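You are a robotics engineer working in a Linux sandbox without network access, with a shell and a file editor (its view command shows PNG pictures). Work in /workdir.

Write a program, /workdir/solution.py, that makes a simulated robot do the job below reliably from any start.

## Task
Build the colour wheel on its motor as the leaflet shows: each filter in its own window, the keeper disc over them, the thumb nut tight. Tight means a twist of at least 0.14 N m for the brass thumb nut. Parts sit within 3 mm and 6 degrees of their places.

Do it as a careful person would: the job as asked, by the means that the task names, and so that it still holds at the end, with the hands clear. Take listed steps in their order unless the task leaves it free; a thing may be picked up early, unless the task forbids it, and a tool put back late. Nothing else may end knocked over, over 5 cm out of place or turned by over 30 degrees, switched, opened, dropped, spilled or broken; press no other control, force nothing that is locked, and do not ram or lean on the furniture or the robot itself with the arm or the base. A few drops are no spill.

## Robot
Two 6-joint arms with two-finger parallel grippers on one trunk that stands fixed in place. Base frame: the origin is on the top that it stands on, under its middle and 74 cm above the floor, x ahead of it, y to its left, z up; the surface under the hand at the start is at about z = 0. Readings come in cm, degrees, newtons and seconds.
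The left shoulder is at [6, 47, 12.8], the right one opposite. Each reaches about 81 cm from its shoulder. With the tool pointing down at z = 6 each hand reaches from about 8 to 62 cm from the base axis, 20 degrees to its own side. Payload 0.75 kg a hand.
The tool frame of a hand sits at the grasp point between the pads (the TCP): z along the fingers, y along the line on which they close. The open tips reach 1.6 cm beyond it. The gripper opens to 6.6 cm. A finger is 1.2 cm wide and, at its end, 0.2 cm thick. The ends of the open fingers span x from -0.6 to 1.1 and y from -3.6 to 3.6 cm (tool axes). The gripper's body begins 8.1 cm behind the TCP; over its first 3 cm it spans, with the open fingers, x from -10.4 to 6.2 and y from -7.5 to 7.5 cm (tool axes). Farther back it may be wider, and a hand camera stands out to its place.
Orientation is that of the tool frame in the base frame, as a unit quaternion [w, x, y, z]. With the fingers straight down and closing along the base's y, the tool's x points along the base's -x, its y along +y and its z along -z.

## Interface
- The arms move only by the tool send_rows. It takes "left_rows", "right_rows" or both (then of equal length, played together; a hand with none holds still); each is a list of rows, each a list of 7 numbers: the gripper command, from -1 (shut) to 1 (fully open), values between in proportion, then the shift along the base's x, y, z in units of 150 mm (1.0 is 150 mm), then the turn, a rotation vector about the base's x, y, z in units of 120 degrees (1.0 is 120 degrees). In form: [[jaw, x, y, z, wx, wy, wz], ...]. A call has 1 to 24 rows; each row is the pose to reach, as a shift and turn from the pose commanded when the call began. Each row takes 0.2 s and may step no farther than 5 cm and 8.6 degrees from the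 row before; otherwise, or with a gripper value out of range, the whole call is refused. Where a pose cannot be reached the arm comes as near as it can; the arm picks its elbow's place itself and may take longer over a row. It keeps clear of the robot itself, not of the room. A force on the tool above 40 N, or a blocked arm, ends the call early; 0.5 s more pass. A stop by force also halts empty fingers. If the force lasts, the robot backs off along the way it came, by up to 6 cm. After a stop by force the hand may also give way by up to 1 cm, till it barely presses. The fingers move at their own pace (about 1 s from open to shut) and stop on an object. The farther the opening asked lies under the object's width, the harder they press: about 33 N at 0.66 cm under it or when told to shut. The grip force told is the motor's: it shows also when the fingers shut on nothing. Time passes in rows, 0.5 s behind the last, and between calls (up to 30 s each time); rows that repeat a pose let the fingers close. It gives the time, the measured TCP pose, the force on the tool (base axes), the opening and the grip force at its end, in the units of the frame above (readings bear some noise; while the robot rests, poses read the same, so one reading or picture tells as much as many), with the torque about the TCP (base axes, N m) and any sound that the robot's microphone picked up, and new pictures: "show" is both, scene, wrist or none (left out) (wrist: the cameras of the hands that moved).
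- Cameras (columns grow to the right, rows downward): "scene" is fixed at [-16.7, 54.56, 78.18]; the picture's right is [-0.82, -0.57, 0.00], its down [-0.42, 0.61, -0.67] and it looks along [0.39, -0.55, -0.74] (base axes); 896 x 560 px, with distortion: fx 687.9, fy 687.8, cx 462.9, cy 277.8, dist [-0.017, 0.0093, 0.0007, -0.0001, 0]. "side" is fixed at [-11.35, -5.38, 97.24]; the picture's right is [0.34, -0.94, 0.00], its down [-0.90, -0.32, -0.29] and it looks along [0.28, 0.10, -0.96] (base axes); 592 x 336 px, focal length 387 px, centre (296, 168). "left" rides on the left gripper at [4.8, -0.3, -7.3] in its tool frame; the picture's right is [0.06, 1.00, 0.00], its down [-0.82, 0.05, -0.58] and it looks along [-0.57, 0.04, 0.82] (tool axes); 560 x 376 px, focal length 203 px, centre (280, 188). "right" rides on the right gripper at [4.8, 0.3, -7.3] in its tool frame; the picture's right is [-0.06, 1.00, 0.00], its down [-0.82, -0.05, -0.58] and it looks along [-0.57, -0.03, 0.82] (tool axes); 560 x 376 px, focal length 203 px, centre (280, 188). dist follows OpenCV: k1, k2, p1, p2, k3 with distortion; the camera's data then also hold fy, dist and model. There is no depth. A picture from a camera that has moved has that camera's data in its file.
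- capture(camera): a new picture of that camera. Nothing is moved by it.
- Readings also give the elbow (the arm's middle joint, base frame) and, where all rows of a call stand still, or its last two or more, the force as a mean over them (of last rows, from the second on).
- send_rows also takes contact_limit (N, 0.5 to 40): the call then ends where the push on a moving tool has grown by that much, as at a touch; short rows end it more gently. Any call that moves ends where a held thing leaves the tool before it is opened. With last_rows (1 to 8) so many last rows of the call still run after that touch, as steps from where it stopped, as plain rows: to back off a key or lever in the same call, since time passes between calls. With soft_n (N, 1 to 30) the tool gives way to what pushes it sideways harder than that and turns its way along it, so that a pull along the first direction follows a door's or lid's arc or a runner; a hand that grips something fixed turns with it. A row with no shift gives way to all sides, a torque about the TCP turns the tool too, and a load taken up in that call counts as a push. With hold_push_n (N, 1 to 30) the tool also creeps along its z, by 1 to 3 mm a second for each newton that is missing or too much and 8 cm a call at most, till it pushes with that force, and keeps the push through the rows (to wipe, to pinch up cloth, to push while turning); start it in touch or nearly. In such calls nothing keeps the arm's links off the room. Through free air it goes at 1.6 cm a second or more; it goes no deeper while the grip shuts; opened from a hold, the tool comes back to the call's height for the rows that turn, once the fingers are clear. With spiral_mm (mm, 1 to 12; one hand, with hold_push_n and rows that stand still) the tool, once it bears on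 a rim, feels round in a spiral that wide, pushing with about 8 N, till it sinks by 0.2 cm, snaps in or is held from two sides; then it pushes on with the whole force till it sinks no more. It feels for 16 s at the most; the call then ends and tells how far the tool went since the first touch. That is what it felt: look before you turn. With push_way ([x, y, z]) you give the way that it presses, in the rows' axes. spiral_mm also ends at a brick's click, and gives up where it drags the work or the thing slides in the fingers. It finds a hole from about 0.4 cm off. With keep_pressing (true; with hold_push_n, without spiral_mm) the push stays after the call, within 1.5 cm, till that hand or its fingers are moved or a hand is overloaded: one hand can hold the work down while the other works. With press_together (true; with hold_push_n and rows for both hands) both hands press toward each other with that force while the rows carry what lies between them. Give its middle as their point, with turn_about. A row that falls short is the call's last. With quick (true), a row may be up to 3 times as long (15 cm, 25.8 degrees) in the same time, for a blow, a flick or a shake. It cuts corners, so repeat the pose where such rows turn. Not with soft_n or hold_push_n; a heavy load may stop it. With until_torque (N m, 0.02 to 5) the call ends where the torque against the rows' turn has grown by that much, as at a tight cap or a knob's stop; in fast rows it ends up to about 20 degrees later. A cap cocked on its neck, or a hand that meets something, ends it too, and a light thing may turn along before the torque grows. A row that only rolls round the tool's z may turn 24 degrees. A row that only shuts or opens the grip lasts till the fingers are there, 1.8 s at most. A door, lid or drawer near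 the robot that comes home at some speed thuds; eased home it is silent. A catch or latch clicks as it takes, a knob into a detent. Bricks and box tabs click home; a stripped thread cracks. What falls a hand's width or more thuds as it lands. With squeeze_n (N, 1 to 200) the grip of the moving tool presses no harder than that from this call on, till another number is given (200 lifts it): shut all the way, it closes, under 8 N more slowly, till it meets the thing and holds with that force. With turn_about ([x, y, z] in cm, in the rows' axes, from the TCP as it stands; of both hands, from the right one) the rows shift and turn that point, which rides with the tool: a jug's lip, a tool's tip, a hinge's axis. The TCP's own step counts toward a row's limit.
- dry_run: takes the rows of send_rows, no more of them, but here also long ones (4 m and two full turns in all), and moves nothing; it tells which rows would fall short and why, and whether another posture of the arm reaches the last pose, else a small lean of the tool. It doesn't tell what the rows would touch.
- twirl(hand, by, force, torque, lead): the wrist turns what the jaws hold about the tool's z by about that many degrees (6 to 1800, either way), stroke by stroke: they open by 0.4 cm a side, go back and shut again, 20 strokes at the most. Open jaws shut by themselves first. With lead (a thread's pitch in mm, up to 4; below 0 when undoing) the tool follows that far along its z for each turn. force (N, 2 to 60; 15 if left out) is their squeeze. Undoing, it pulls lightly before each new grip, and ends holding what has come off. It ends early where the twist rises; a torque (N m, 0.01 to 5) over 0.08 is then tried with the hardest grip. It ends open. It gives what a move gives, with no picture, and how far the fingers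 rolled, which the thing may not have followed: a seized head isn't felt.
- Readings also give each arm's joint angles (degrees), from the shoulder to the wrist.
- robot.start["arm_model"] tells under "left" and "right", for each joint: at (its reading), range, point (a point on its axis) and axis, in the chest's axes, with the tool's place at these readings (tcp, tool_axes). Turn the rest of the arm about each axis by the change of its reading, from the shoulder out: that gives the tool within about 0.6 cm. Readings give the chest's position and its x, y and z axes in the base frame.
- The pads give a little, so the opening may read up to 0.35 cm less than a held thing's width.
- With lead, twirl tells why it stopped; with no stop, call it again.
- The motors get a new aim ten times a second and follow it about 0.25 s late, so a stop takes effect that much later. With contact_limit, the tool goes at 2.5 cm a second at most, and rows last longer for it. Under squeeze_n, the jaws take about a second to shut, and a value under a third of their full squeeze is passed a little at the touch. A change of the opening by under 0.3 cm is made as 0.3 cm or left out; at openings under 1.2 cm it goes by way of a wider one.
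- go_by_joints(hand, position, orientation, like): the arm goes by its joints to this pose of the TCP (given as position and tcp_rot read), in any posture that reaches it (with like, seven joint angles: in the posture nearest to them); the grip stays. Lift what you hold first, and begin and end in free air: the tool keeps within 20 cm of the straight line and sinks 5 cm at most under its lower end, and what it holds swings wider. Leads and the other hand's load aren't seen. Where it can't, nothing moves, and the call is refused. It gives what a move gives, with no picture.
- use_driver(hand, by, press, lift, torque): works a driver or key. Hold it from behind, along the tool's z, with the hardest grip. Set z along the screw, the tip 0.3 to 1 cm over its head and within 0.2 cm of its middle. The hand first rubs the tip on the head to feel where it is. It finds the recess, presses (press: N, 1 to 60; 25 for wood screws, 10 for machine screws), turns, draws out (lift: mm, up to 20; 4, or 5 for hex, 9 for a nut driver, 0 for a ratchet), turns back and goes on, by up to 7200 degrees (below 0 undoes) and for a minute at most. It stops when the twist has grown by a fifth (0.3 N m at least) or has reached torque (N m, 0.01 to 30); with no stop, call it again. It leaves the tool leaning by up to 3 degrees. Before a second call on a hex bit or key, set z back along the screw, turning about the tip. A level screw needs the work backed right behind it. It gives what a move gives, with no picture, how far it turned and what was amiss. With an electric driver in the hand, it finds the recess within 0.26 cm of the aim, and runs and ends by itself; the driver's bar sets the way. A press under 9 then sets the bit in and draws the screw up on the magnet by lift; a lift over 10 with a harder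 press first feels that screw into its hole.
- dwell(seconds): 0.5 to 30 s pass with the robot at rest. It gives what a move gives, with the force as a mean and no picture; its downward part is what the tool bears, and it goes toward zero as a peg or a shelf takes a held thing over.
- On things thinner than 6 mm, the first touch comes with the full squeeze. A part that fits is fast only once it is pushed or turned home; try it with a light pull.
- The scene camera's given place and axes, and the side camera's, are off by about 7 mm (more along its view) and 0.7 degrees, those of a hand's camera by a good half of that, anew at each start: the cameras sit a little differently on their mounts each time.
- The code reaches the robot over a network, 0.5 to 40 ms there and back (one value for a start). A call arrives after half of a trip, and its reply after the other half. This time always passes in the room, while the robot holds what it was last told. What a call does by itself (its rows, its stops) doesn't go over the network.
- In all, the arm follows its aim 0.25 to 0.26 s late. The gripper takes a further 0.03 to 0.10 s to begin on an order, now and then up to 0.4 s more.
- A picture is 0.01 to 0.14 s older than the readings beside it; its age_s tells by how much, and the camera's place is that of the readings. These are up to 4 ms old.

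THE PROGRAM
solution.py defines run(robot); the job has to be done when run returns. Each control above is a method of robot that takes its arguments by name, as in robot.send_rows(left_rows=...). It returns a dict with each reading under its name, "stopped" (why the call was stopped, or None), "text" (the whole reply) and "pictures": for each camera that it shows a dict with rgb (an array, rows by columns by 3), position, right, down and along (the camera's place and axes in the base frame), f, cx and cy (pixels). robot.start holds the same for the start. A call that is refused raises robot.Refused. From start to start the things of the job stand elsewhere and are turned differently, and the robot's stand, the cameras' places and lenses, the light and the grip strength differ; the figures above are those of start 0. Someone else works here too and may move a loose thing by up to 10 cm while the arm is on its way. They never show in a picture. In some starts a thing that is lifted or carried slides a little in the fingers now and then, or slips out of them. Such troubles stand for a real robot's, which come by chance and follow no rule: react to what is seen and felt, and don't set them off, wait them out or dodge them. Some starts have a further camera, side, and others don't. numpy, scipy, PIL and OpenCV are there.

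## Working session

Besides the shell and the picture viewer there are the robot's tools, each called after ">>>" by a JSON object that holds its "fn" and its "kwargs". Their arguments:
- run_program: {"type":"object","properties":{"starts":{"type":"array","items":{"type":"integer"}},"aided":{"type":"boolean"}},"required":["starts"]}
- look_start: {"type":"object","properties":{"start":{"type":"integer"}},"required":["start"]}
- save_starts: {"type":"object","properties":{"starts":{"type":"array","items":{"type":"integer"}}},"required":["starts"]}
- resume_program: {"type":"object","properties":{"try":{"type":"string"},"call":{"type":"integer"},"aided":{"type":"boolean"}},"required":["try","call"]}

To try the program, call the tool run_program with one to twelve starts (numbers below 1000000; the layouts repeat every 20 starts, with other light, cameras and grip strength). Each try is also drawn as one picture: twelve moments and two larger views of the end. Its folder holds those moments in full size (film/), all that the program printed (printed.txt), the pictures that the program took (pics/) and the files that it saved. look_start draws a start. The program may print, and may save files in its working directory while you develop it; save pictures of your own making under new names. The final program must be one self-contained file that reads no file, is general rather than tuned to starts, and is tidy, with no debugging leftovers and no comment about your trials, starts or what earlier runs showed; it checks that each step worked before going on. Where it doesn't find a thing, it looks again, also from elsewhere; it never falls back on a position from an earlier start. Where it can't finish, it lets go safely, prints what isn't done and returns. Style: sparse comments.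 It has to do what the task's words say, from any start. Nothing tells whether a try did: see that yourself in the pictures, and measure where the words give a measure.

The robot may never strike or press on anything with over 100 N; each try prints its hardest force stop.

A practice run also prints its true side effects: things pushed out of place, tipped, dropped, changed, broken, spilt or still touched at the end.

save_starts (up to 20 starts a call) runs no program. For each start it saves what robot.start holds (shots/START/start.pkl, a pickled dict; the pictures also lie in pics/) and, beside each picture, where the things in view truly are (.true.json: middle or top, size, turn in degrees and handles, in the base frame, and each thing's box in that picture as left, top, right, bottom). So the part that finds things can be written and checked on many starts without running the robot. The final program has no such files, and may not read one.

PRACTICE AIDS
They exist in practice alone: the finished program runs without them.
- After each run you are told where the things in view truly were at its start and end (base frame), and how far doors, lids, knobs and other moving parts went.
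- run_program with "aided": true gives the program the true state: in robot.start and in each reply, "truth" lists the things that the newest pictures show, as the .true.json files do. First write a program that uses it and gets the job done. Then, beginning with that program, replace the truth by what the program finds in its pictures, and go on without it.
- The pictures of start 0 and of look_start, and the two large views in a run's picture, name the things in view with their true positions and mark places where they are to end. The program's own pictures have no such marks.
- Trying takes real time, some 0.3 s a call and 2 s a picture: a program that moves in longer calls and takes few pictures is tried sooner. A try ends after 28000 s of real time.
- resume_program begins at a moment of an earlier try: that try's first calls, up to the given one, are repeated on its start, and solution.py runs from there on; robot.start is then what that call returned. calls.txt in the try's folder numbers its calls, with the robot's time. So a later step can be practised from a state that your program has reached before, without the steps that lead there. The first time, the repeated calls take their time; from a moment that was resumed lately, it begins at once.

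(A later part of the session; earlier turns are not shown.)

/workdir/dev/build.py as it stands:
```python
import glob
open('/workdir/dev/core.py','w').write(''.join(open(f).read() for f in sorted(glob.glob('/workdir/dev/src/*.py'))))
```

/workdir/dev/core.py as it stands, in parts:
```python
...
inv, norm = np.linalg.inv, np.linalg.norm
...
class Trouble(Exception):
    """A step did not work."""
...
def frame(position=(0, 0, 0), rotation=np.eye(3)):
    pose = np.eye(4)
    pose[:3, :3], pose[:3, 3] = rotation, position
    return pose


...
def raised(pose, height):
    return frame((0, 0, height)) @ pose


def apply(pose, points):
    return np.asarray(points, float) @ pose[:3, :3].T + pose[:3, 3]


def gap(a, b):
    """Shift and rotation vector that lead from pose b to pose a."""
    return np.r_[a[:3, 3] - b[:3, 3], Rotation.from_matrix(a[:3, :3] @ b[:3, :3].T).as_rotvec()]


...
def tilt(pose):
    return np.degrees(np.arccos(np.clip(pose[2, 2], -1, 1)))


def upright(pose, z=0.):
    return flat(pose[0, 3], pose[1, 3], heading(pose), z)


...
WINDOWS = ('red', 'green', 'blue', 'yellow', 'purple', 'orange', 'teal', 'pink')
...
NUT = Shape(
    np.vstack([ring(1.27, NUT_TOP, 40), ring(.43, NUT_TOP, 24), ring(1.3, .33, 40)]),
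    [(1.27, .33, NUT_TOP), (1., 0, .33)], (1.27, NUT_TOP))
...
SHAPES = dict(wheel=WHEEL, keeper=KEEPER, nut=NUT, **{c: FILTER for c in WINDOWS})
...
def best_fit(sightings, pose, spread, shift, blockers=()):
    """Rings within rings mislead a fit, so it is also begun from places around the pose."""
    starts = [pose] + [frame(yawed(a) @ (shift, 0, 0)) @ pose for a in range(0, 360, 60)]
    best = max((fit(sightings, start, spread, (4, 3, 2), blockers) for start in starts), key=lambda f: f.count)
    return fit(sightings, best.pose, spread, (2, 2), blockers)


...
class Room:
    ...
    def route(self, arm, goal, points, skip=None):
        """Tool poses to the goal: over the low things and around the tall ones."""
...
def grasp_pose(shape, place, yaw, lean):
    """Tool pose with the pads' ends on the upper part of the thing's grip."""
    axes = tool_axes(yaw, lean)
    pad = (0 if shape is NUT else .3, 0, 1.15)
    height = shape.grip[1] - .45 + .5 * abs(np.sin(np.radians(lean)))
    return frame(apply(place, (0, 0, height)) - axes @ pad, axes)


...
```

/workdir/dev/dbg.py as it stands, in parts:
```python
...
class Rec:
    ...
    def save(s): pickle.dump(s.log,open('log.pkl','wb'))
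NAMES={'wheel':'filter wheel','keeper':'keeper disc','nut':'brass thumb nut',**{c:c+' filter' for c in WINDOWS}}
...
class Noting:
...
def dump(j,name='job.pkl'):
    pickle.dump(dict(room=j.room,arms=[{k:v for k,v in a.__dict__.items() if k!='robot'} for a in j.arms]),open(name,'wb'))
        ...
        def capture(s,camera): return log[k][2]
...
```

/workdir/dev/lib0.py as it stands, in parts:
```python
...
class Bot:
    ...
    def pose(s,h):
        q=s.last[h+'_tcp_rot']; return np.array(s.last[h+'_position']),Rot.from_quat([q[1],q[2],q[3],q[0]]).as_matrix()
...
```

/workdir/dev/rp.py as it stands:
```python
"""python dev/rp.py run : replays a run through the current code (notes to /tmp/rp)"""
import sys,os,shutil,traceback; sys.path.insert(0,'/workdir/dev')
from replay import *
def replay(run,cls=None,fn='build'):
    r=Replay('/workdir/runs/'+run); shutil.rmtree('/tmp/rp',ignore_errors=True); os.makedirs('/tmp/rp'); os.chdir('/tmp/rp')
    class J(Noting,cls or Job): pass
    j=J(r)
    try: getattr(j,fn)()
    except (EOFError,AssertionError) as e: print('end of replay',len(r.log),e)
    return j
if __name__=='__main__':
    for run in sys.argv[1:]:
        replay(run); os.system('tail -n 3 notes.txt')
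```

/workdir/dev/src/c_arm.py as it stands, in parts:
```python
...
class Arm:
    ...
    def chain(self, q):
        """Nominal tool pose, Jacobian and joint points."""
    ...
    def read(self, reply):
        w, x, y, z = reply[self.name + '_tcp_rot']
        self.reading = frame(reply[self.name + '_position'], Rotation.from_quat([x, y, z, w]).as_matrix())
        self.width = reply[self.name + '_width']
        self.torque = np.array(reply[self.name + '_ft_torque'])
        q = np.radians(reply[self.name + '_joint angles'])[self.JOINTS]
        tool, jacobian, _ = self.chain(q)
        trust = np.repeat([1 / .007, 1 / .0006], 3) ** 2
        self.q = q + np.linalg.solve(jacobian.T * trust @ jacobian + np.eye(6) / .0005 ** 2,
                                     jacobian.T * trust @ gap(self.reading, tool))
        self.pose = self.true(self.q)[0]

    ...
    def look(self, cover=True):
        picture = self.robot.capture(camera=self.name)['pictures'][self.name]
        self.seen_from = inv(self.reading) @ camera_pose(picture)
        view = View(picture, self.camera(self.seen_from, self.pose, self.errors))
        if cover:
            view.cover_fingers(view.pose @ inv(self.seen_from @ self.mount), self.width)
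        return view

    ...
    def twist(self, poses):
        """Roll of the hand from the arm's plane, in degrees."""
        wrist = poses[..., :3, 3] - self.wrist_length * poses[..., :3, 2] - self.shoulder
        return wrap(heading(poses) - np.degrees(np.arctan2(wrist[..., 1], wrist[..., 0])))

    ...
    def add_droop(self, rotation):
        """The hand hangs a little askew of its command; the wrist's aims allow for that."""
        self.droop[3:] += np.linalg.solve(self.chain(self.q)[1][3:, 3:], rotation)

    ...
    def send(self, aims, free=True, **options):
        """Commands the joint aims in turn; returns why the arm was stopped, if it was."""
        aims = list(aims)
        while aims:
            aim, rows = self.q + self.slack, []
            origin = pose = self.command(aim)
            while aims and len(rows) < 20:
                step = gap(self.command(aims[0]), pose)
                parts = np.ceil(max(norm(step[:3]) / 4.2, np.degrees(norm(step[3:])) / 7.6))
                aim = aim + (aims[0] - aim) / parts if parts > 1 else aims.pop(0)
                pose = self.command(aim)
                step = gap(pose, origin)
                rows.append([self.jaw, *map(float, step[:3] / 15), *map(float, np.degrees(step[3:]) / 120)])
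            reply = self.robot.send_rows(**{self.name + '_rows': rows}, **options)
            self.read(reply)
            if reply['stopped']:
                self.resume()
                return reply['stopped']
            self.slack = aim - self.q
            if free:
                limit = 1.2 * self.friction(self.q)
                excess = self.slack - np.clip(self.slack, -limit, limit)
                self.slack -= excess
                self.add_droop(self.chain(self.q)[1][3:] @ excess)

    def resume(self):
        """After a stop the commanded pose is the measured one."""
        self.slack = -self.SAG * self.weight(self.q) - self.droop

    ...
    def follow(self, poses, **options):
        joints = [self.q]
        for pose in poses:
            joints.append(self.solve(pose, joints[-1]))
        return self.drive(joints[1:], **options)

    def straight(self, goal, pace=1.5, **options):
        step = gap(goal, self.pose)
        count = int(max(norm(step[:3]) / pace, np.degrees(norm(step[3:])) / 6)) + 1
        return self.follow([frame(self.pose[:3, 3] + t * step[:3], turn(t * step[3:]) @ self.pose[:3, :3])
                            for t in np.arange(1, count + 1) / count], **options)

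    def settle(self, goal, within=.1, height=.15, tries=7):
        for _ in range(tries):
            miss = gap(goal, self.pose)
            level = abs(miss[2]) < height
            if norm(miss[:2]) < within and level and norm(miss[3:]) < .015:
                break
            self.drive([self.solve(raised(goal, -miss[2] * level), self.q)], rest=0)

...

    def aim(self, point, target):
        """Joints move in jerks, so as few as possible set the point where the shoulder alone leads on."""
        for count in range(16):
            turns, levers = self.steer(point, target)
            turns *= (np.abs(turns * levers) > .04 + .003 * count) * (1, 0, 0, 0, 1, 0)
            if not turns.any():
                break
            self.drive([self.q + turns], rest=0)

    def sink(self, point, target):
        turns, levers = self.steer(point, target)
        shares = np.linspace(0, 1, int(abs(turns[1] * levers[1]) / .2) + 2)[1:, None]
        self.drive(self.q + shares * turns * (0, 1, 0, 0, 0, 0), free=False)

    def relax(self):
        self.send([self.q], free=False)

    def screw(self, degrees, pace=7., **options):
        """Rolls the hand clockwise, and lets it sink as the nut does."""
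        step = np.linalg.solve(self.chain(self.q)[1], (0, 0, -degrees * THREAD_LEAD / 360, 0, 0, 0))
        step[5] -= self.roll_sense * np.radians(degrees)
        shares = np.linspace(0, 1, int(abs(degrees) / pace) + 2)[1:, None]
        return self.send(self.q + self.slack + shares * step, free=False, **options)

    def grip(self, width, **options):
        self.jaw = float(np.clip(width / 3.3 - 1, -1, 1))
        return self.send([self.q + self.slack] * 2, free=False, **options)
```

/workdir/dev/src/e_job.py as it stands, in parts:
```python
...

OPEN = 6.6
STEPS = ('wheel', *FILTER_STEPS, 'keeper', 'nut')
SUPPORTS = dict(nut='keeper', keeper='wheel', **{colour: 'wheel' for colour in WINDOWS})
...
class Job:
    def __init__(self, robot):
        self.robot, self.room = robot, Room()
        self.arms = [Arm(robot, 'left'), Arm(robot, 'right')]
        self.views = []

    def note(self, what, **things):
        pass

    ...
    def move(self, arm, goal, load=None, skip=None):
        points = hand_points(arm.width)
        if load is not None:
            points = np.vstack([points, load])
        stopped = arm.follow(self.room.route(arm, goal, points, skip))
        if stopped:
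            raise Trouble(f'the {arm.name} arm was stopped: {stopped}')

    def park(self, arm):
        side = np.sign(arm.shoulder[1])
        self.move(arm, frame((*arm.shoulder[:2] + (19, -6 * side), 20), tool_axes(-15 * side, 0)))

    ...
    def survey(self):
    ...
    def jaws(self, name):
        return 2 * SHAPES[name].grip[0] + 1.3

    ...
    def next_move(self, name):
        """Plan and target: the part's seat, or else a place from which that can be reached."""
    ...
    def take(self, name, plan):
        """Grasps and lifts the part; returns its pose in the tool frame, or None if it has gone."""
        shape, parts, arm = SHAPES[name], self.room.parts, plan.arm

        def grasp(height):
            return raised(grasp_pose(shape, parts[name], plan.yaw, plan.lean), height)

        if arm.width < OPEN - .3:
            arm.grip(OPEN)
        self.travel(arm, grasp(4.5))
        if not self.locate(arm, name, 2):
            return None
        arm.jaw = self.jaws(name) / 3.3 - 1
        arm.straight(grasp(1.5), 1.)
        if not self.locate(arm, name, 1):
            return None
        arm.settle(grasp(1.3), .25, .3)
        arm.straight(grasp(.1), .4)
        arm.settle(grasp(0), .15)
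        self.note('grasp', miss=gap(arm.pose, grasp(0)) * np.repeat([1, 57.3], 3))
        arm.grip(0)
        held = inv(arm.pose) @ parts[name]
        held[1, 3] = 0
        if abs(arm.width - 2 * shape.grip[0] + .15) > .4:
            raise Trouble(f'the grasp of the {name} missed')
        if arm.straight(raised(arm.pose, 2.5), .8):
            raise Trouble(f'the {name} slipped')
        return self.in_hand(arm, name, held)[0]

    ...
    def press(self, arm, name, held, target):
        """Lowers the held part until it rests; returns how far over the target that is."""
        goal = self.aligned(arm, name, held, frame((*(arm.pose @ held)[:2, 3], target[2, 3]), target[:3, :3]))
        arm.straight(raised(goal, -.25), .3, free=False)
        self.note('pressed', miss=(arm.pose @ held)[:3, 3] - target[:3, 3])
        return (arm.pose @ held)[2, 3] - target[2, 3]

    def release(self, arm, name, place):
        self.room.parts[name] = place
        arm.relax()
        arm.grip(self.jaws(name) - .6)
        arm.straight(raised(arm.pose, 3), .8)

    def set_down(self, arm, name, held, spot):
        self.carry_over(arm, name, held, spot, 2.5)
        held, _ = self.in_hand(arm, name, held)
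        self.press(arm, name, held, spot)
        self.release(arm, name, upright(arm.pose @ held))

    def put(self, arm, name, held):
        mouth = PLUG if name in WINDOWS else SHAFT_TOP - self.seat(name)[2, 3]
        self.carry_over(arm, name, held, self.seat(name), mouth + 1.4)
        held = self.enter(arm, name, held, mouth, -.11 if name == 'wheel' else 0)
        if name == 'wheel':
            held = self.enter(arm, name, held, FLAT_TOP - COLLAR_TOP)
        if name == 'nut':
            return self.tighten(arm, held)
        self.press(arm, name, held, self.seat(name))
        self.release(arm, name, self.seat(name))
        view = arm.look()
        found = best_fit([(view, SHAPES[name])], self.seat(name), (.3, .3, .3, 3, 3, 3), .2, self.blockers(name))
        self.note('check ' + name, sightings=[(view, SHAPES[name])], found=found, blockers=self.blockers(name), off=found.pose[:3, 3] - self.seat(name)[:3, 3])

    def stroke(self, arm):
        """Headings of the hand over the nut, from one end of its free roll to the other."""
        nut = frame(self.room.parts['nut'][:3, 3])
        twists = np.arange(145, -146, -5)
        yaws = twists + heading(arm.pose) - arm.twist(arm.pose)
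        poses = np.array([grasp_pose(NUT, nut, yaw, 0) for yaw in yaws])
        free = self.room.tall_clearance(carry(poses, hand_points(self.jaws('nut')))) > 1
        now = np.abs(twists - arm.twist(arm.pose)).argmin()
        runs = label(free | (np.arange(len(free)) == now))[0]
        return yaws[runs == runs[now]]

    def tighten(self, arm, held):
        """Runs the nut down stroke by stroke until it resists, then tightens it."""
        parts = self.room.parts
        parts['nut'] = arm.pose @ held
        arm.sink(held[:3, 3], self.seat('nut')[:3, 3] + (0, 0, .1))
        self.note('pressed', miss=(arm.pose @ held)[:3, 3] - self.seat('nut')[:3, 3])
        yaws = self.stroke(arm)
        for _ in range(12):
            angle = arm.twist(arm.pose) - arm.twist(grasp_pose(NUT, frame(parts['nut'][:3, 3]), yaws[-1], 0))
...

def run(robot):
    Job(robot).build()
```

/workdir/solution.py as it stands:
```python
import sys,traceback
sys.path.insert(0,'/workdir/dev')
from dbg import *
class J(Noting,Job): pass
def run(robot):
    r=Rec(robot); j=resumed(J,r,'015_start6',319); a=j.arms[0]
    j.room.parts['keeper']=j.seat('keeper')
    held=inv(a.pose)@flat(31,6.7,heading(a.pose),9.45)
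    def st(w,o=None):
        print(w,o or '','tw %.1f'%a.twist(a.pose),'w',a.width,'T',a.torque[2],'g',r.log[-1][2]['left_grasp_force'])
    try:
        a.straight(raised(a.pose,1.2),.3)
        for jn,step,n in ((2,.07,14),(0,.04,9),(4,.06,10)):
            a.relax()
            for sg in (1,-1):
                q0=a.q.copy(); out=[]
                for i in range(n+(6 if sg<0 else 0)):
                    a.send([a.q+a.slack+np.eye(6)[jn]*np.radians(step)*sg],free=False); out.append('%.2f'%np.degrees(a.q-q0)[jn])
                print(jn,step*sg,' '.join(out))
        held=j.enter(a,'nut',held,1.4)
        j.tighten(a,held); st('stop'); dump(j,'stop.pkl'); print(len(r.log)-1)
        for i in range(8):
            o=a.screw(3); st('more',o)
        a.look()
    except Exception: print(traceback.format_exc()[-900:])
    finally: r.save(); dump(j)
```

```bash
cd /workdir; python - <<'E'
s=open('dev/src/c_arm.py').read()
s=s.replace('''        self.torque = np.array(reply[self.name + '_ft_torque'])
''','''        self.torque = -self.reading[:3, 2] @ reply[self.name + '_ft_torque']
''')
s=s.replace('''"""Commands the joint aims in turn; returns why the arm was stopped, if it was."""''','''"""Commands the joint aims in turn; returns whether a rising torque ended that."""''')
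s=s.replace('''                self.resume()
                return reply['stopped']
''','''                self.resume()
                if 'until_torque' in options and 'torque' in reply['stopped']:
                    return True
                raise Trouble(reply['stopped'])
''')
s=s.replace('''                self.add_droop(self.chain(self.q)[1][3:] @ excess)
''','''                self.add_droop(self.chain(self.q)[1][3:] @ excess)
        return False
''')
s=s.replace("def aim(self, point, target):","def aim(self, point, target, within=.04):").replace("> .04 + .003 * count","> within + .003 * count")
open('dev/src/c_arm.py','w').write(s)

s=open('dev/src/e_job.py').read()
s=s.replace('''        stopped = arm.follow(self.room.route(arm, goal, points, skip))
        if stopped:
            raise Trouble(f'the {arm.name} arm was stopped: {stopped}')
''','''        arm.follow(self.room.route(arm, goal, points, skip))
''')
s=s.replace('''        if arm.straight(raised(arm.pose, 2.5), .8):
            raise Trouble(f'the {name} slipped')
''','''        arm.straight(raised(arm.pose, 2.5), .8)
''')
a=s.index("        if name == 'nut':\n            return self.tighten"); b=s.index("    def stroke(")
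s=s[:a]+'''        if name == 'nut':
            self.tighten(arm, held)
        else:
            self.press(arm, name, held, self.seat(name))
        self.release(arm, name, self.seat(name))
        if not self.seated(arm.look(), name):
            raise Trouble(f'the {name} does not sit in its place')

    def seated(self, view, name):
        seat, sightings, blockers = self.seat(name), [(view, SHAPES[name])], self.blockers(name)
        found = best_fit(sightings, seat, (.3, .3, .3, 3, 3, 3), .2, blockers)
        miss = gap(found.pose, seat)
        self.note('check ' + name, sightings=sightings, found=found, blockers=blockers, off=miss[:3])
        return found.share > .45 and norm(miss[:2]) < .35 and abs(miss[2]) < .35 and tilt(found.pose) < 6

'''+s[b:]
s=s.replace("twists = np.arange(145, -146, -5)","twists = np.arange(145, -136, -5)")
a=s.index("    def tighten("); b=s.index("def run(robot)")
s=s[:a]+'''    def regrip(self, arm, held, yaws):
        """Lets the nut go, rolls back and takes it again."""
        nut = frame((arm.pose @ held)[:3, 3])
        arm.relax()
        arm.grip(self.jaws('nut'))
        arm.follow([grasp_pose(NUT, nut, yaw, 0) for yaw in yaws[::-1]])
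        view = arm.look()
        found = best_fit([(view, NUT)], nut, (.3, .3, .1, .3, .3, 3), .3)
        self.note('turned nut', sightings=[(view, NUT)], found=found)
        if found.share < .5 or norm(gap(found.pose, nut)[:3]) > .7:
            raise Trouble('the nut has come off the shaft')
        nut = frame(found.pose[:3, 3])
        goal = grasp_pose(NUT, nut, yaws[0], 0)
        arm.settle(goal, .2, .15, 3)
        arm.aim((0, 0, 1), apply(goal, (0, 0, 1)), .06)
        arm.grip(0, squeeze_n=15)
        arm.relax()
        return inv(arm.pose) @ nut

    def cinch(self, arm, squeeze, friction):
        """Turns on in small steps, the grip being the torque's limit; returns the torque reached."""
        arm.grip(0, squeeze_n=squeeze)
        torques = []
        while len(torques) < 9 and (len(torques) < 3 or np.median(torques[-3:]) < TORQUE + .08):
            arm.screw(2.5)
            torques.append(arm.torque - friction)
        self.note('cinch', torques=torques, friction=friction, squeeze=squeeze)
        return np.median(torques[-3:])

    def tighten(self, arm, held):
        """Runs the nut down stroke by stroke, pressing so that the plate stays put, and tightens it."""
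        self.room.parts['nut'] = arm.pose @ held
        yaws, frictions, squeeze = self.stroke(arm), [], 19
        last = arm.twist(grasp_pose(NUT, frame(self.seat('nut')[:3, 3]), yaws[-1], 0))
        arm.sink(held[:3, 3], self.seat('nut')[:3, 3] + (0, 0, .1))
        for _ in range(8 + 360 // len(yaws)):
            if not arm.screw(arm.twist(arm.pose) - last, until_torque=.1):
                frictions.append(arm.torque)
            elif (arm.pose @ held)[2, 3] < self.seat('nut')[2, 3] + .35:
                arm.sink(held[:3, 3], (arm.pose @ held)[:3, 3] - (0, 0, .6))
                if self.cinch(arm, squeeze, np.clip(np.median(frictions or [.1]), .03, .15)) > TORQUE + .05:
                    return
                squeeze += 4
            held = self.regrip(arm, held, yaws)
            arm.sink(held[:3, 3], (arm.pose @ held)[:3, 3] - (0, 0, .6))
        raise Trouble('the nut does not get tight')

    # ------------------------------------------------------------ the steps

    def attempt(self, name):
        """Brings the part one move nearer to its seat; returns whether it is there."""
        if name not in self.room.parts:
            self.search(self.arm, name)
        plan, target = self.next_move(name)
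        self.arm = plan.arm
        held = self.take(name, plan)
        if held is None:
            self.search(plan.arm, name)
        elif target[2, 3] < 1:
            self.set_down(plan.arm, name, held, target)
        else:
            self.put(plan.arm, name, held)
            return True
        return False

    def recover(self, name):
        arm = self.arm
        self.room.parts[name] = upright(arm.pose)
        arm.grip(OPEN)
        arm.straight(raised(arm.pose, 5))
        self.search(arm, name)

    def mount(self, name):
        for _ in range(8):
            try:
                if self.attempt(name):
                    return
            except Trouble as trouble:
                print(f'{name}: {trouble}')
                self.recover(name)
        raise Trouble(f'the {name} could not be mounted')

    def build(self):
        self.survey()
        for name in STEPS:
            self.mount(name)
        self.park(self.arm)


'''+s[b:]
s=s.replace("        self.views = []\n","        self.arm, self.views = self.arms[1], []\n")
s=s.replace("OPEN = 6.6\n","OPEN, TORQUE = 6.6, .14\n")
s=s.replace("        arm.grip(0)\n        held = inv(arm.pose) @ parts[name]","        arm.grip(0, squeeze_n=200)\n        held = inv(arm.pose) @ parts[name]")
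open('dev/src/e_job.py','w').write(s)
E
python dev/build.py
cat > dev/wrap_full.py <<'E'
import sys,traceback
sys.path.insert(0,'/workdir/dev')
from dbg import *
class J(Noting,Job):
    def recover(s,name):
        r=s.robot; k=len(r.log)-1; dump(s,f'job{k}.pkl'); r.dwell(seconds=1); r.capture(camera='scene'); r.capture(camera=s.arm.name); t=r.truth.get(NAMES[name],{})
        print('   at',k,'tcp',s.arm.pose[:3,3],'part',t.get('centre'),'tilt',t.get('tilt'))
        try: Job.recover(s,name)
        except Trouble as e:
            print('   LOST',e); s.lost=True
    def attempt(s,name):
        if getattr(s,'lost',0):
            s.lost=False
            if name in WINDOWS: return True
            raise SystemExit
        return Job.attempt(s,name)
    def search(s,arm,name):
        print('   search',name,len(s.robot.log)-1); Job.search(s,arm,name)
def run(robot):
    r=Rec(robot); j=J(r)
    try: j.build(); print('DONE')
    except Trouble as e: print('TROUBLE',e)
    except SystemExit: pass
    except Exception: print(traceback.format_exc()[-700:])
    finally: r.save(); dump(j)
E
cp dev/wrap_full.py solution.py; python -m pyflakes dev/core.py; python dev/rp.py 015_start1 2>&1 | tail -n 4 | cut -c1-200; nproc; free -g | head -2
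```

```text
[80] held wheel: share 0.89 n 143 at [31.41 -5.1  10.41] yaw 0.7 tilt 0.7 change=[-0.02  0.    0.01 -0.03  0.06 -0.05] width=3.23 TRUE [22.87 17.64  0.  ] 19
[87] above: miss=[ 0.02 -0.03  0.15] turn=[-0.03 -0.05  0.05]
[88] below: miss=[-0.    0.01 -1.19]
end of replay 89 (89, 'send_rows', 'capture')
2
               total        used        free      shared  buff/cache   available
Mem:               3           0           3           0           0           3
python3.13: No module named pyflakes
```

```bash
cd /workdir; ls; ls dev dev/src runs | head -100; wc -l dev/src/*.py dev/*.py; cat solution.py
```

```text
dev
pics
runs
shots
solution.py
start0
dev:
D.pkl
Ts.pkl
__pycache__
a.png
b.png
ba.py
build.py
c.png
core.py
dbg.py
geo.py
kin.py
leaf.py
lib0.py
mont.py
ov.py
ov0.png
ov1.png
ov2.png
ov3.png
ov4.png
path.py
plot.py
replay.py
rp.py
src
t1.py
t10.py
t11.py
t12.py
t13.py
t14.py
t15.py
t16.py
t17.py
t18.py
t19.py
t2.py
t20.py
t21.py
t22.py
t23.py
t24.py
t25.py
t3.py
t4.py
t5.py
t6.py
t7.py
t8.py
t9.py
wrap_full.py
zoom.py

dev/src:
a_geo.py
b_view.py
c_arm.py
d_room.py
e_job.py

runs:
002_start1
003_start0
004_start0
004_start7
005_start0
006_start27
007_start0
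008_start0
009_start0
010_start0
010_start33
010_start7
011_start0
012_start2
012_start7
013_start20
013_start21
013_start22
013_start23
013_start24
013_start25
013_start26
013_start28
013_start29
013_start30
014_start1
014_start2
014_start4
014_start6
015_start1
015_start6
016_start6
017_start6
018_start6
019_start6
020_start6
021_start6
   167 dev/src/a_geo.py
   224 dev/src/b_view.py
   226 dev/src/c_arm.py
   127 dev/src/d_room.py
   479 dev/src/e_job.py
    28 dev/ba.py
     2 dev/build.py
  1223 dev/core.py
    65 dev/dbg.py
    58 dev/geo.py
    25 dev/kin.py
    13 dev/leaf.py
    31 dev/lib0.py
     9 dev/mont.py
    13 dev/ov.py
    10 dev/path.py
     9 dev/plot.py
    21 dev/replay.py
    13 dev/rp.py
    40 dev/t1.py
    17 dev/t10.py
     9 dev/t11.py
    22 dev/t12.py
    19 dev/t13.py
    15 dev/t14.py
    20 dev/t15.py
    12 dev/t16.py
    14 dev/t17.py
    17 dev/t18.py
    17 dev/t19.py
    21 dev/t2.py
     8 dev/t20.py
    21 dev/t21.py
    16 dev/t22.py
    11 dev/t23.py
    14 dev/t24.py
     9 dev/t25.py
    49 dev/t3.py
    12 dev/t4.py
    15 dev/t5.py
    34 dev/t6.py
    24 dev/t7.py
    33 dev/t8.py
    23 dev/t9.py
    25 dev/wrap_full.py
    17 dev/zoom.py
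  3277 total
import sys,traceback
sys.path.insert(0,'/workdir/dev')
from dbg import *
class J(Noting,Job):
    def recover(s,name):
        r=s.robot; k=len(r.log)-1; dump(s,f'job{k}.pkl'); r.dwell(seconds=1); r.capture(camera='scene'); r.capture(camera=s.arm.name); t=r.truth.get(NAMES[name],{})
        print('   at',k,'tcp',s.arm.pose[:3,3],'part',t.get('centre'),'tilt',t.get('tilt'))
        try: Job.recover(s,name)
        except Trouble as e:
            print('   LOST',e); s.lost=True
    def attempt(s,name):
        if getattr(s,'lost',0):
            s.lost=False
            if name in WINDOWS: return True
            raise SystemExit
        return Job.attempt(s,name)
    def search(s,arm,name):
        print('   search',name,len(s.robot.log)-1); Job.search(s,arm,name)
def run(robot):
    r=Rec(robot); j=J(r)
    try: j.build(); print('DONE')
    except Trouble as e: print('TROUBLE',e)
    except SystemExit: pass
    except Exception: print(traceback.format_exc()[-700:])
    finally: r.save(); dump(j)
```

```bash
cd /workdir; cat dev/src/a_geo.py dev/src/b_view.py
```

```text
"""Builds the colour wheel: wheel on the motor, eight filters, keeper disc, thumb nut.

Lengths are in cm. Each arm is first calibrated against the motor plate with its hand
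camera. Every part is then measured before the grasp, in the hand, and in its place.
"""
from collections import namedtuple
from functools import cached_property

import cv2
import numpy as np
from scipy.ndimage import gaussian_filter, label
from scipy.optimize import least_squares
from scipy.spatial.transform import Rotation

inv, norm = np.linalg.inv, np.linalg.norm
DOWN = np.diag([-1., 1., -1.])


class Trouble(Exception):
    """A step did not work."""


# ---------------------------------------------------------------- geometry

def turn(vector):
    return cv2.Rodrigues(np.asarray(vector, float))[0]


def yawed(degrees):
    c, s = np.cos(np.radians(degrees)), np.sin(np.radians(degrees))
    return np.array([[c, -s, 0], [s, c, 0], [0, 0, 1]])


def frame(position=(0, 0, 0), rotation=np.eye(3)):
    pose = np.eye(4)
    pose[:3, :3], pose[:3, 3] = rotation, position
    return pose


def flat(x, y, yaw=0., z=0.):
    return frame((x, y, z), yawed(yaw))


def nudge(x):
    return frame(x[:3], turn(x[3:]))


def raised(pose, height):
    return frame((0, 0, height)) @ pose


def apply(pose, points):
    return np.asarray(points, float) @ pose[:3, :3].T + pose[:3, 3]


def gap(a, b):
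    """Shift and rotation vector that lead from pose b to pose a."""
    return np.r_[a[:3, 3] - b[:3, 3], Rotation.from_matrix(a[:3, :3] @ b[:3, :3].T).as_rotvec()]


def wrap(degrees):
    return (degrees + 180) % 360 - 180


def heading(pose):
    return np.degrees(np.arctan2(-pose[..., 0, 1], pose[..., 1, 1]))


def tilt(pose):
    return np.degrees(np.arccos(np.clip(pose[2, 2], -1, 1)))


def upright(pose, z=0.):
    return flat(pose[0, 3], pose[1, 3], heading(pose), z)


def tool_axes(yaw, lean):
    """Fingers down; a positive lean swings them away from the camera's side."""
    return yawed(yaw) @ DOWN @ turn([0, -np.radians(lean), 0])


def ring(radius, z, count, centre=(0, 0), span=180):
    """Edge samples are rows of a point and its tangent."""
    a = np.radians(span * ((2 * np.arange(count) + 1) / count - 1))
    c, s = np.cos(a), np.sin(a)
    return np.c_[centre[0] + radius * c, centre[1] + radius * s, z + 0 * a, -s, c, 0 * a]


def line(a, b, count):
    a, b = np.asarray(a, float), np.asarray(b, float)
    t = (np.arange(count)[:, None] + .5) / count
    return np.c_[a + (b - a) * t, np.tile((b - a) / norm(b - a), (count, 1))]


def outline(corners, count):
    return np.vstack([line(a, b, count) for a, b in zip(corners, np.roll(corners, -1, 0))])


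# ---------------------------------------------------------------- the things

# solids: coaxial cylinders (radius, bottom, top); grip: radius and top of what the pads take
Shape = namedtuple('Shape', 'edges solids grip')

# Counter-clockwise from the wheel's mark, and in the order of the leaflet's steps.
WINDOWS = ('red', 'green', 'blue', 'yellow', 'purple', 'orange', 'teal', 'pink')
FILTER_STEPS = ('yellow', 'blue', 'green', 'red', 'pink', 'teal', 'orange', 'purple')
HUES = dict(red=1, orange=27, nut=43, yellow=56, green=130, teal=179, blue=228, purple=272, pink=322)

COLLAR_TOP, FLAT_TOP, SHAFT_TOP, THREAD_LEAD = 4.6, 5.8, 9.4, .125
DISC_TOP, HUB_TOP, PLUG, KEEPER_TOP, NUT_TOP = .78, 2.0, .6, 1.4, 1.5
POST_MARK = (-8.35, 0, 4.91)


def window_centre(colour):
    return yawed(40 * (WINDOWS.index(colour) + 1))[:2, :2] @ (-5.6, 0)


PLATE = Shape(
    np.vstack([outline([(-9, -8.5, .8), (9, -8.5, .8), (9, 8.5, .8), (-9, 8.5, .8)], 28)]
              + [ring(.365, .97, 10, (x, y)) for x in (-7.5, 7.5) for y in (-7, 7)]),
    [(3., .9, COLLAR_TOP), (.7, COLLAR_TOP, SHAFT_TOP)], None)
WHEEL = Shape(
    np.vstack([ring(7.55, DISC_TOP, 72), ring(.9, DISC_TOP, 14, (-5.6, 0)), ring(1.67, HUB_TOP, 28),
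               ring(.67, HUB_TOP, 12, span=125), line((-.44, -.4, HUB_TOP), (-.44, .4, HUB_TOP), 4)]
              + [ring(1.33, DISC_TOP, 16, window_centre(c)) for c in WINDOWS]),
    [(7.55, 0, DISC_TOP), (1.67, DISC_TOP, HUB_TOP)], (1.67, HUB_TOP))
FILTER = Shape(
    np.vstack([ring(1.6, 1.8, 56), ring(1.6, PLUG, 56)]),
    [(1.6, PLUG, 1.8), (1.2, 0, PLUG)], (1.6, 1.8))
KEEPER = Shape(
    np.vstack([ring(4.45, .16, 60), ring(1.39, KEEPER_TOP, 32), ring(.41, KEEPER_TOP, 16)]),
    [(4.45, 0, .16), (1.39, .16, KEEPER_TOP)], (1.39, KEEPER_TOP))
NUT = Shape(
    np.vstack([ring(1.27, NUT_TOP, 40), ring(.43, NUT_TOP, 24), ring(1.3, .33, 40)]),
    [(1.27, .33, NUT_TOP), (1., 0, .33)], (1.27, NUT_TOP))


def on_leaflet(left, up):
    """A point of the leaflet's board, which leans back from its front edge."""
    return np.array([.5 * up, left, .866 * up])


LEAFLET = Shape(outline([on_leaflet(21, .8), on_leaflet(21, 30.7), on_leaflet(-21, 30.7), on_leaflet(-21, .8)], 40),
                [], None)
LEAFLET_SPOTS = [(name, on_leaflet(left, up)) for name, left, up in (
    ('red', -17.1, 4.9), ('green', -18.2, 6.7), ('blue', -17.9, 8.7), ('yellow', -16.2, 10),
    ('purple', -14.2, 10.1), ('orange', -12.6, 8.7), ('teal', -12.2, 6.7), ('pink', -13.3, 4.9),
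    ('orange', 8.8, 7), ('yellow', 1.2, 7), ('nut', 4.9, 8.3))]
SHAPES = dict(wheel=WHEEL, keeper=KEEPER, nut=NUT, **{c: FILTER for c in WINDOWS})


def solids_of(shape, pose, margin=0.):
    return [(pose, r + margin, low - margin, top + margin) for r, low, top in shape.solids]


def finger_corners(width, heights):
    """Camera-side outer and far-side inner edge of the +y finger at heights over its tip."""
    h = np.asarray(heights, float)[:, None]
    return ((.83, width / 2 + .184, 1.6) + h * (.201, .437, -1),
            (-.126, width / 2, 1.6) + h * (-.365, .101, -1))


def finger_edges(width):
    outer, inner = finger_corners(width, (.15, 3, 5))
    edges = np.vstack([line(outer[0], outer[1], 14), line(inner[0], inner[2], 16),
                       line((.69, width / 2, 1.6), (.02, width / 2, 1.6), 5)])
    return np.vstack([edges, edges * (1, -1, 1, 1, -1, 1)])


# ---------------------------------------------------------------- pictures

Fit = namedtuple('Fit', 'pose share count hits')


def camera_pose(picture):
    axes = np.array([picture['right'], picture['down'], picture['along']]).T
    return frame(picture['position'], Rotation.from_matrix(axes).as_matrix())


class View:
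    """A picture together with the pose of its camera."""

    def __init__(self, picture, pose):
        self.rgb, self.pose = picture['rgb'], pose
        self.focal = np.array([picture['f'], picture.get('fy', picture['f'])])
        self.centre = np.array([picture['cx'], picture['cy']]) - .5
        self.dist = picture.get('dist')
        self.soft = cv2.GaussianBlur(16 * np.sqrt(self.rgb.astype(np.float32) + 4), (0, 0), .7)
        self.free = np.zeros(self.rgb.shape[:2], np.uint8)
        self.free[3:-3, 3:-3] = 1
        self.whole, self.jaws = self.free.copy(), None

    def project(self, points):
        local = (points - self.pose[:3, 3]) @ self.pose[:3, :3]
        u = np.clip(local[..., :2] / np.maximum(local[..., 2:], 1e-3), -8, 8)
        if self.dist is not None:
            k1, k2, p1, p2, k3 = self.dist[:5]
            x, y = u[..., :1], u[..., 1:]
            r2 = np.minimum(x * x + y * y, 1.)
            u = u * (1 + r2 * (k1 + r2 * (k2 + r2 * k3)) + 2 * (p1 * y + p2 * x)) + r2 * (p2, p1)
        return u * self.focal + self.centre

    def cover(self, pixels, grow=0):
        hull = cv2.convexHull(np.round(pixels).astype(np.int32))
        cv2.fillConvexPoly(self.free, hull, 0)
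        if grow:
            cv2.polylines(self.free, [hull], True, 0, 2 * grow)

    def cover_fingers(self, tool, width):
        self.jaws = inv(tool), width / 2 + .1
        rows, columns = self.free.shape
        outer, inner = finger_corners(width, (0, 3.8, 7))
        for side in (1, -1):
            corners = np.vstack([outer[:2], inner, (.83, width / 2, 1.6)]) * (1, side, 1)
            pixels = self.project(apply(tool, corners))
            border = columns * (side + 1) / 2
            self.cover(pixels, 3)
            self.cover(np.vstack([pixels[1:5], (border, pixels[1, 1] - 8), (border, rows)]), 3)

    @cached_property
    def hsv(self):
        """Hue, saturation and value, with the grey of the scene taken as neutral."""
        rgb = cv2.GaussianBlur(self.rgb.astype(np.float32), (0, 0), .7)
        top, low = rgb.max(2), rgb.min(2)
        grey = (self.free > 0) & (low > .7 * top) & (low > 35) & (top < 245)
        white = np.median(rgb[grey] / top[grey, None], 0) if grey.sum() > 500 else 1
        return cv2.cvtColor(np.float32(rgb / white), cv2.COLOR_RGB2HSV)

    def tint(self, name):
        """How much each pixel has the colour of that part."""
        hue, saturation, value = np.moveaxis(self.hsv, 2, 0)
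        others = np.min([np.abs(wrap(hue - h)) for other, h in HUES.items()
                         if other != name and {other, name} != {'nut', 'yellow'}], 0)
        off = np.abs(wrap(hue - HUES[name]))
        return np.float32(np.clip((others - off) / 8 + .5, 0, 1) * np.clip((26 - off) / 10, 0, 1)
                          * np.clip((saturation - .2) / .15, 0, 1) * np.clip((value - 25) / 20, 0, 1))

    def sample(self, image, pixels):
        pixels = pixels.astype(np.float32)
        return cv2.remap(image, pixels[..., 0], pixels[..., 1], cv2.INTER_LINEAR)

    def sees(self, points, solids=()):
        pixels = self.project(points)[None]
        clear = self.sample(self.free, pixels)[0] > 0
        if self.jaws:
            clear |= (np.abs(apply(self.jaws[0], points)[:, 1]) < self.jaws[1]) & (self.sample(self.whole, pixels)[0] > 0)
        for pose, radius, low, top in solids:
            start = apply(inv(pose), points)
            ray = apply(inv(pose), self.pose[:3, 3]) - start
            ends = np.sort((np.array([low + .02, top - .02]) - start[:, 2:]) / (ray[:, 2:] + 1e-9))
            first, last = np.clip(ends, 0, 1).T
            nearest = -(start[:, :2] * ray[:, :2]).sum(1) / ((ray[:, :2] ** 2).sum(1) + 1e-9)
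            miss = norm(start[:, :2] + np.clip(nearest, first, last)[:, None] * ray[:, :2], axis=1)
            clear &= (last <= first) | (miss > radius - .01)
        return clear

    def seek(self, pixels, normals, reach):
        """Offset and strength of the best edge along each normal."""
        steps = np.arange(-reach - 1, reach + 1.01, .5)
        spots = pixels[:, None] + normals[:, None] * steps[:, None]
        along = normals[:, None, ::-1] * (1, -1)
        profile = sum(self.sample(self.soft, spots + k * along) for k in (-1, 0, 1)) / 3
        slope = np.sqrt(((profile[:, 2:] - profile[:, :-2]) ** 2).mean(2))
        before, at, after, steps = slope[:, :-2], slope[:, 1:-1], slope[:, 2:], steps[2:-2]
        peaks = at * ((at >= before) & (at >= after))
        best = np.arange(len(at)), np.argmax(peaks * np.exp(-.5 * (steps / reach) ** 2), 1)
        bend = np.minimum(before[best] - 2 * at[best] + after[best], -1e-6)
        return steps[best[1]] + .25 * np.clip((before[best] - after[best]) / bend, -2, 2), peaks[best]

    def measure(self, shape, pose, reach, blockers):
        """Visible samples of a shape, their offsets in pixels, and how these follow the pose."""
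        seen = np.flatnonzero(self.sees(apply(pose, shape.edges[:, :3]),
                                        solids_of(shape, pose) + list(blockers)))
        if not len(seen):
            return seen, np.zeros(0), np.zeros(0), np.zeros((0, 6))
        points, tangents = shape.edges[seen, :3], shape.edges[seen, 3:]
        pixels = self.project(apply(pose, points))
        along = self.project(apply(pose, points + .01 * tangents)) - pixels
        normals = along[:, ::-1] * (1, -1) / (norm(along, axis=1)[:, None] + 1e-12)
        moved = [self.project(apply(pose @ nudge(1e-4 * e), points)) - pixels for e in np.eye(6)]
        return (seen, *self.seek(pixels, normals, reach), (np.array(moved) * normals).sum(2).T / 1e-4)


def fit(sightings, pose, spread, reaches, blockers=()):
    """Refines a pose on the edges in (view, shape) pairs; spread is its prior in cm and degrees."""
    start = pose
    prior = np.r_[spread[:3], np.radians(spread[3:])] ** -2.
    for reach in reaches:
        parts = [view.measure(shape, pose, reach, blockers) for view, shape in sightings]
        seen, offsets, strength, slopes = (np.concatenate(p) for p in zip(*parts))
        drift = gap(inv(start) @ pose, np.eye(4))
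        scale = max(.4, reach / 4)
        trust = np.clip((strength - 1.5) / 6, 0, 1) / (1.5 * scale) ** 2
        x = np.zeros(6)
        for widen in (4, 2, 1, 1, 1):
            weighted = slopes.T * trust / (1 + ((offsets - slopes @ x) / (scale * widen)) ** 2)
            x = np.linalg.solve(weighted @ slopes + np.diag(prior), weighted @ offsets - prior * drift)
        pose = pose @ nudge(x)
    hits = (np.abs(offsets - slopes @ x) < .7) & (strength > 2.5)
    return Fit(pose, hits.sum() / max(len(seen), 1), hits.sum(), seen[hits])


def best_fit(sightings, pose, spread, shift, blockers=()):
    """Rings within rings mislead a fit, so it is also begun from places around the pose."""
    starts = [pose] + [frame(yawed(a) @ (shift, 0, 0)) @ pose for a in range(0, 360, 60)]
    best = max((fit(sightings, start, spread, (4, 3, 2), blockers) for start in starts), key=lambda f: f.count)
    return fit(sightings, best.pose, spread, (2, 2), blockers)


def fit_plate(view, guess):
    return fit([(view, PLATE)], guess, (2, 2, 2, 4, 4, 4), (12, 9, 6, 4, 3, 2, 2))


class Chart:
    """A level grid of places, on which shapes and colours are sought in a set of views."""

    def __init__(self, views, centre, half, cell):
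        self.views, self.centre, self.cell = views, np.array(centre[:2], float), cell
        self.counts = np.ceil(np.broadcast_to(half, 2) / cell).astype(int)

    def places(self, z, border=0):
        x, y = (np.arange(-n - border, n + border + 1) * self.cell for n in self.counts)
        x, y = np.meshgrid(x + self.centre[0], y + self.centre[1])
        return np.dstack([x, y, z + 0 * x])

    def merge(self, z, border, layer):
        """Mean of a layer over the views, on the plane at height z; near views count more."""
        places, total, weights = self.places(z, border), 0, .05
        for view in self.views:
            pixels, ray = view.project(places), view.pose[:3, 3] - places
            detail = view.focal[0] * ray[..., 2] / (ray ** 2).sum(2)
            weight = cv2.erode(view.sample(view.free, pixels), np.ones((3, 3))) * np.clip(detail / 4, 0, 1) ** 2
            total, weights = total + layer(view, pixels) * weight, weights + weight
        return total / weights

    def colour(self, name, z, border):
        return np.float32(self.merge(z, border, lambda view, pixels: view.sample(view.tint(name), pixels)))

    def edges(self, z, border, blur):
        """Directions of the edges, as complex numbers with the angle doubled."""
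        def layer(view, pixels):
            size = self.cell * view.focal[0] / norm(view.pose[:3, 3] - (*self.centre, z))
            image = view.sample(cv2.GaussianBlur(view.soft, (0, 0), max(.4 * size, .3)), pixels)
            slope = cv2.Sobel(image, -1, 1, 0) + 1j * cv2.Sobel(image, -1, 0, 1)
            doubled = (slope ** 2).mean(2) / 64
            return doubled / (np.abs(doubled) + 3.)

        return np.complex64(gaussian_filter(self.merge(z, border, layer), blur))

    def patch(self, field, point):
        """The field as read at this offset from each place."""
        columns, rows = 2 * self.counts + 1
        i, j = np.round(point[:2] / self.cell).astype(int) + (len(field) - rows) // 2
        return field[j:j + rows, i:i + columns]

    def match(self, shape, yaws=(0,), z=0., blur=.8):
        """Agreement of the edges with a shape, by yaw and place."""
        points, tangents = shape.edges[:, :3], shape.edges[:, 3] + 1j * shape.edges[:, 4]
        border = int(norm(points[:, :2], axis=1).max() / self.cell) + 2
        fields = {h: self.edges(z + h, border, blur) for h in np.unique(points[:, 2])}
        scores = []
        for yaw in yaws:
            phases = np.complex64(tangents * np.exp(1j * np.radians(yaw))) ** -2
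            scores.append(-sum((self.patch(fields[point[2]], yawed(yaw) @ point) * phase).real
                               for point, phase in zip(points, phases)))
        return np.array(scores) / len(points)

    def stain(self, name, z=0.):
        """How well a blob of that part's colour and size fits each place."""
        size, bare = (1.1, 1.75) if name == 'nut' else (1.5, 2.3)
        border = int((bare + .6) / self.cell) + 1
        radius = np.hypot(*np.mgrid[-border:border + 1, -border:border + 1]) * self.cell
        inner, outer = radius <= size, (radius >= bare) & (radius <= bare + .6)
        score = cv2.filter2D(self.colour(name, z + 1.15, border), -1, inner / inner.sum() - outer / outer.sum())
        return self.patch(score, np.zeros(2))[None]

    def spots(self, spots, yaws):
        """Agreement with a pattern of (colour, point) spots, by yaw and place."""
        border = int(max(norm(point[:2]) for _, point in spots) / self.cell) + 2
        fields = [gaussian_filter(self.colour(name, point[2], border), 1) for name, point in spots]
        return np.array([np.mean([self.patch(field, yawed(yaw) @ point) for field, (_, point) in zip(fields, spots)], 0)
                         for yaw in yaws])

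    def peaks(self, score, yaws=(0,), count=1, z=0.):
        """The best (score, pose) pairs that lie apart."""
        best, places, found = score.max(0), self.places(z), []
        for _ in range(count):
            j, i = np.unravel_index(best.argmax(), best.shape)
            found.append((best[j, i], frame(places[j, i], yawed(yaws[score[:, j, i].argmax()]))))
            best = np.where(norm(places - places[j, i], axis=2) < 2, -1, best)
        return found
```

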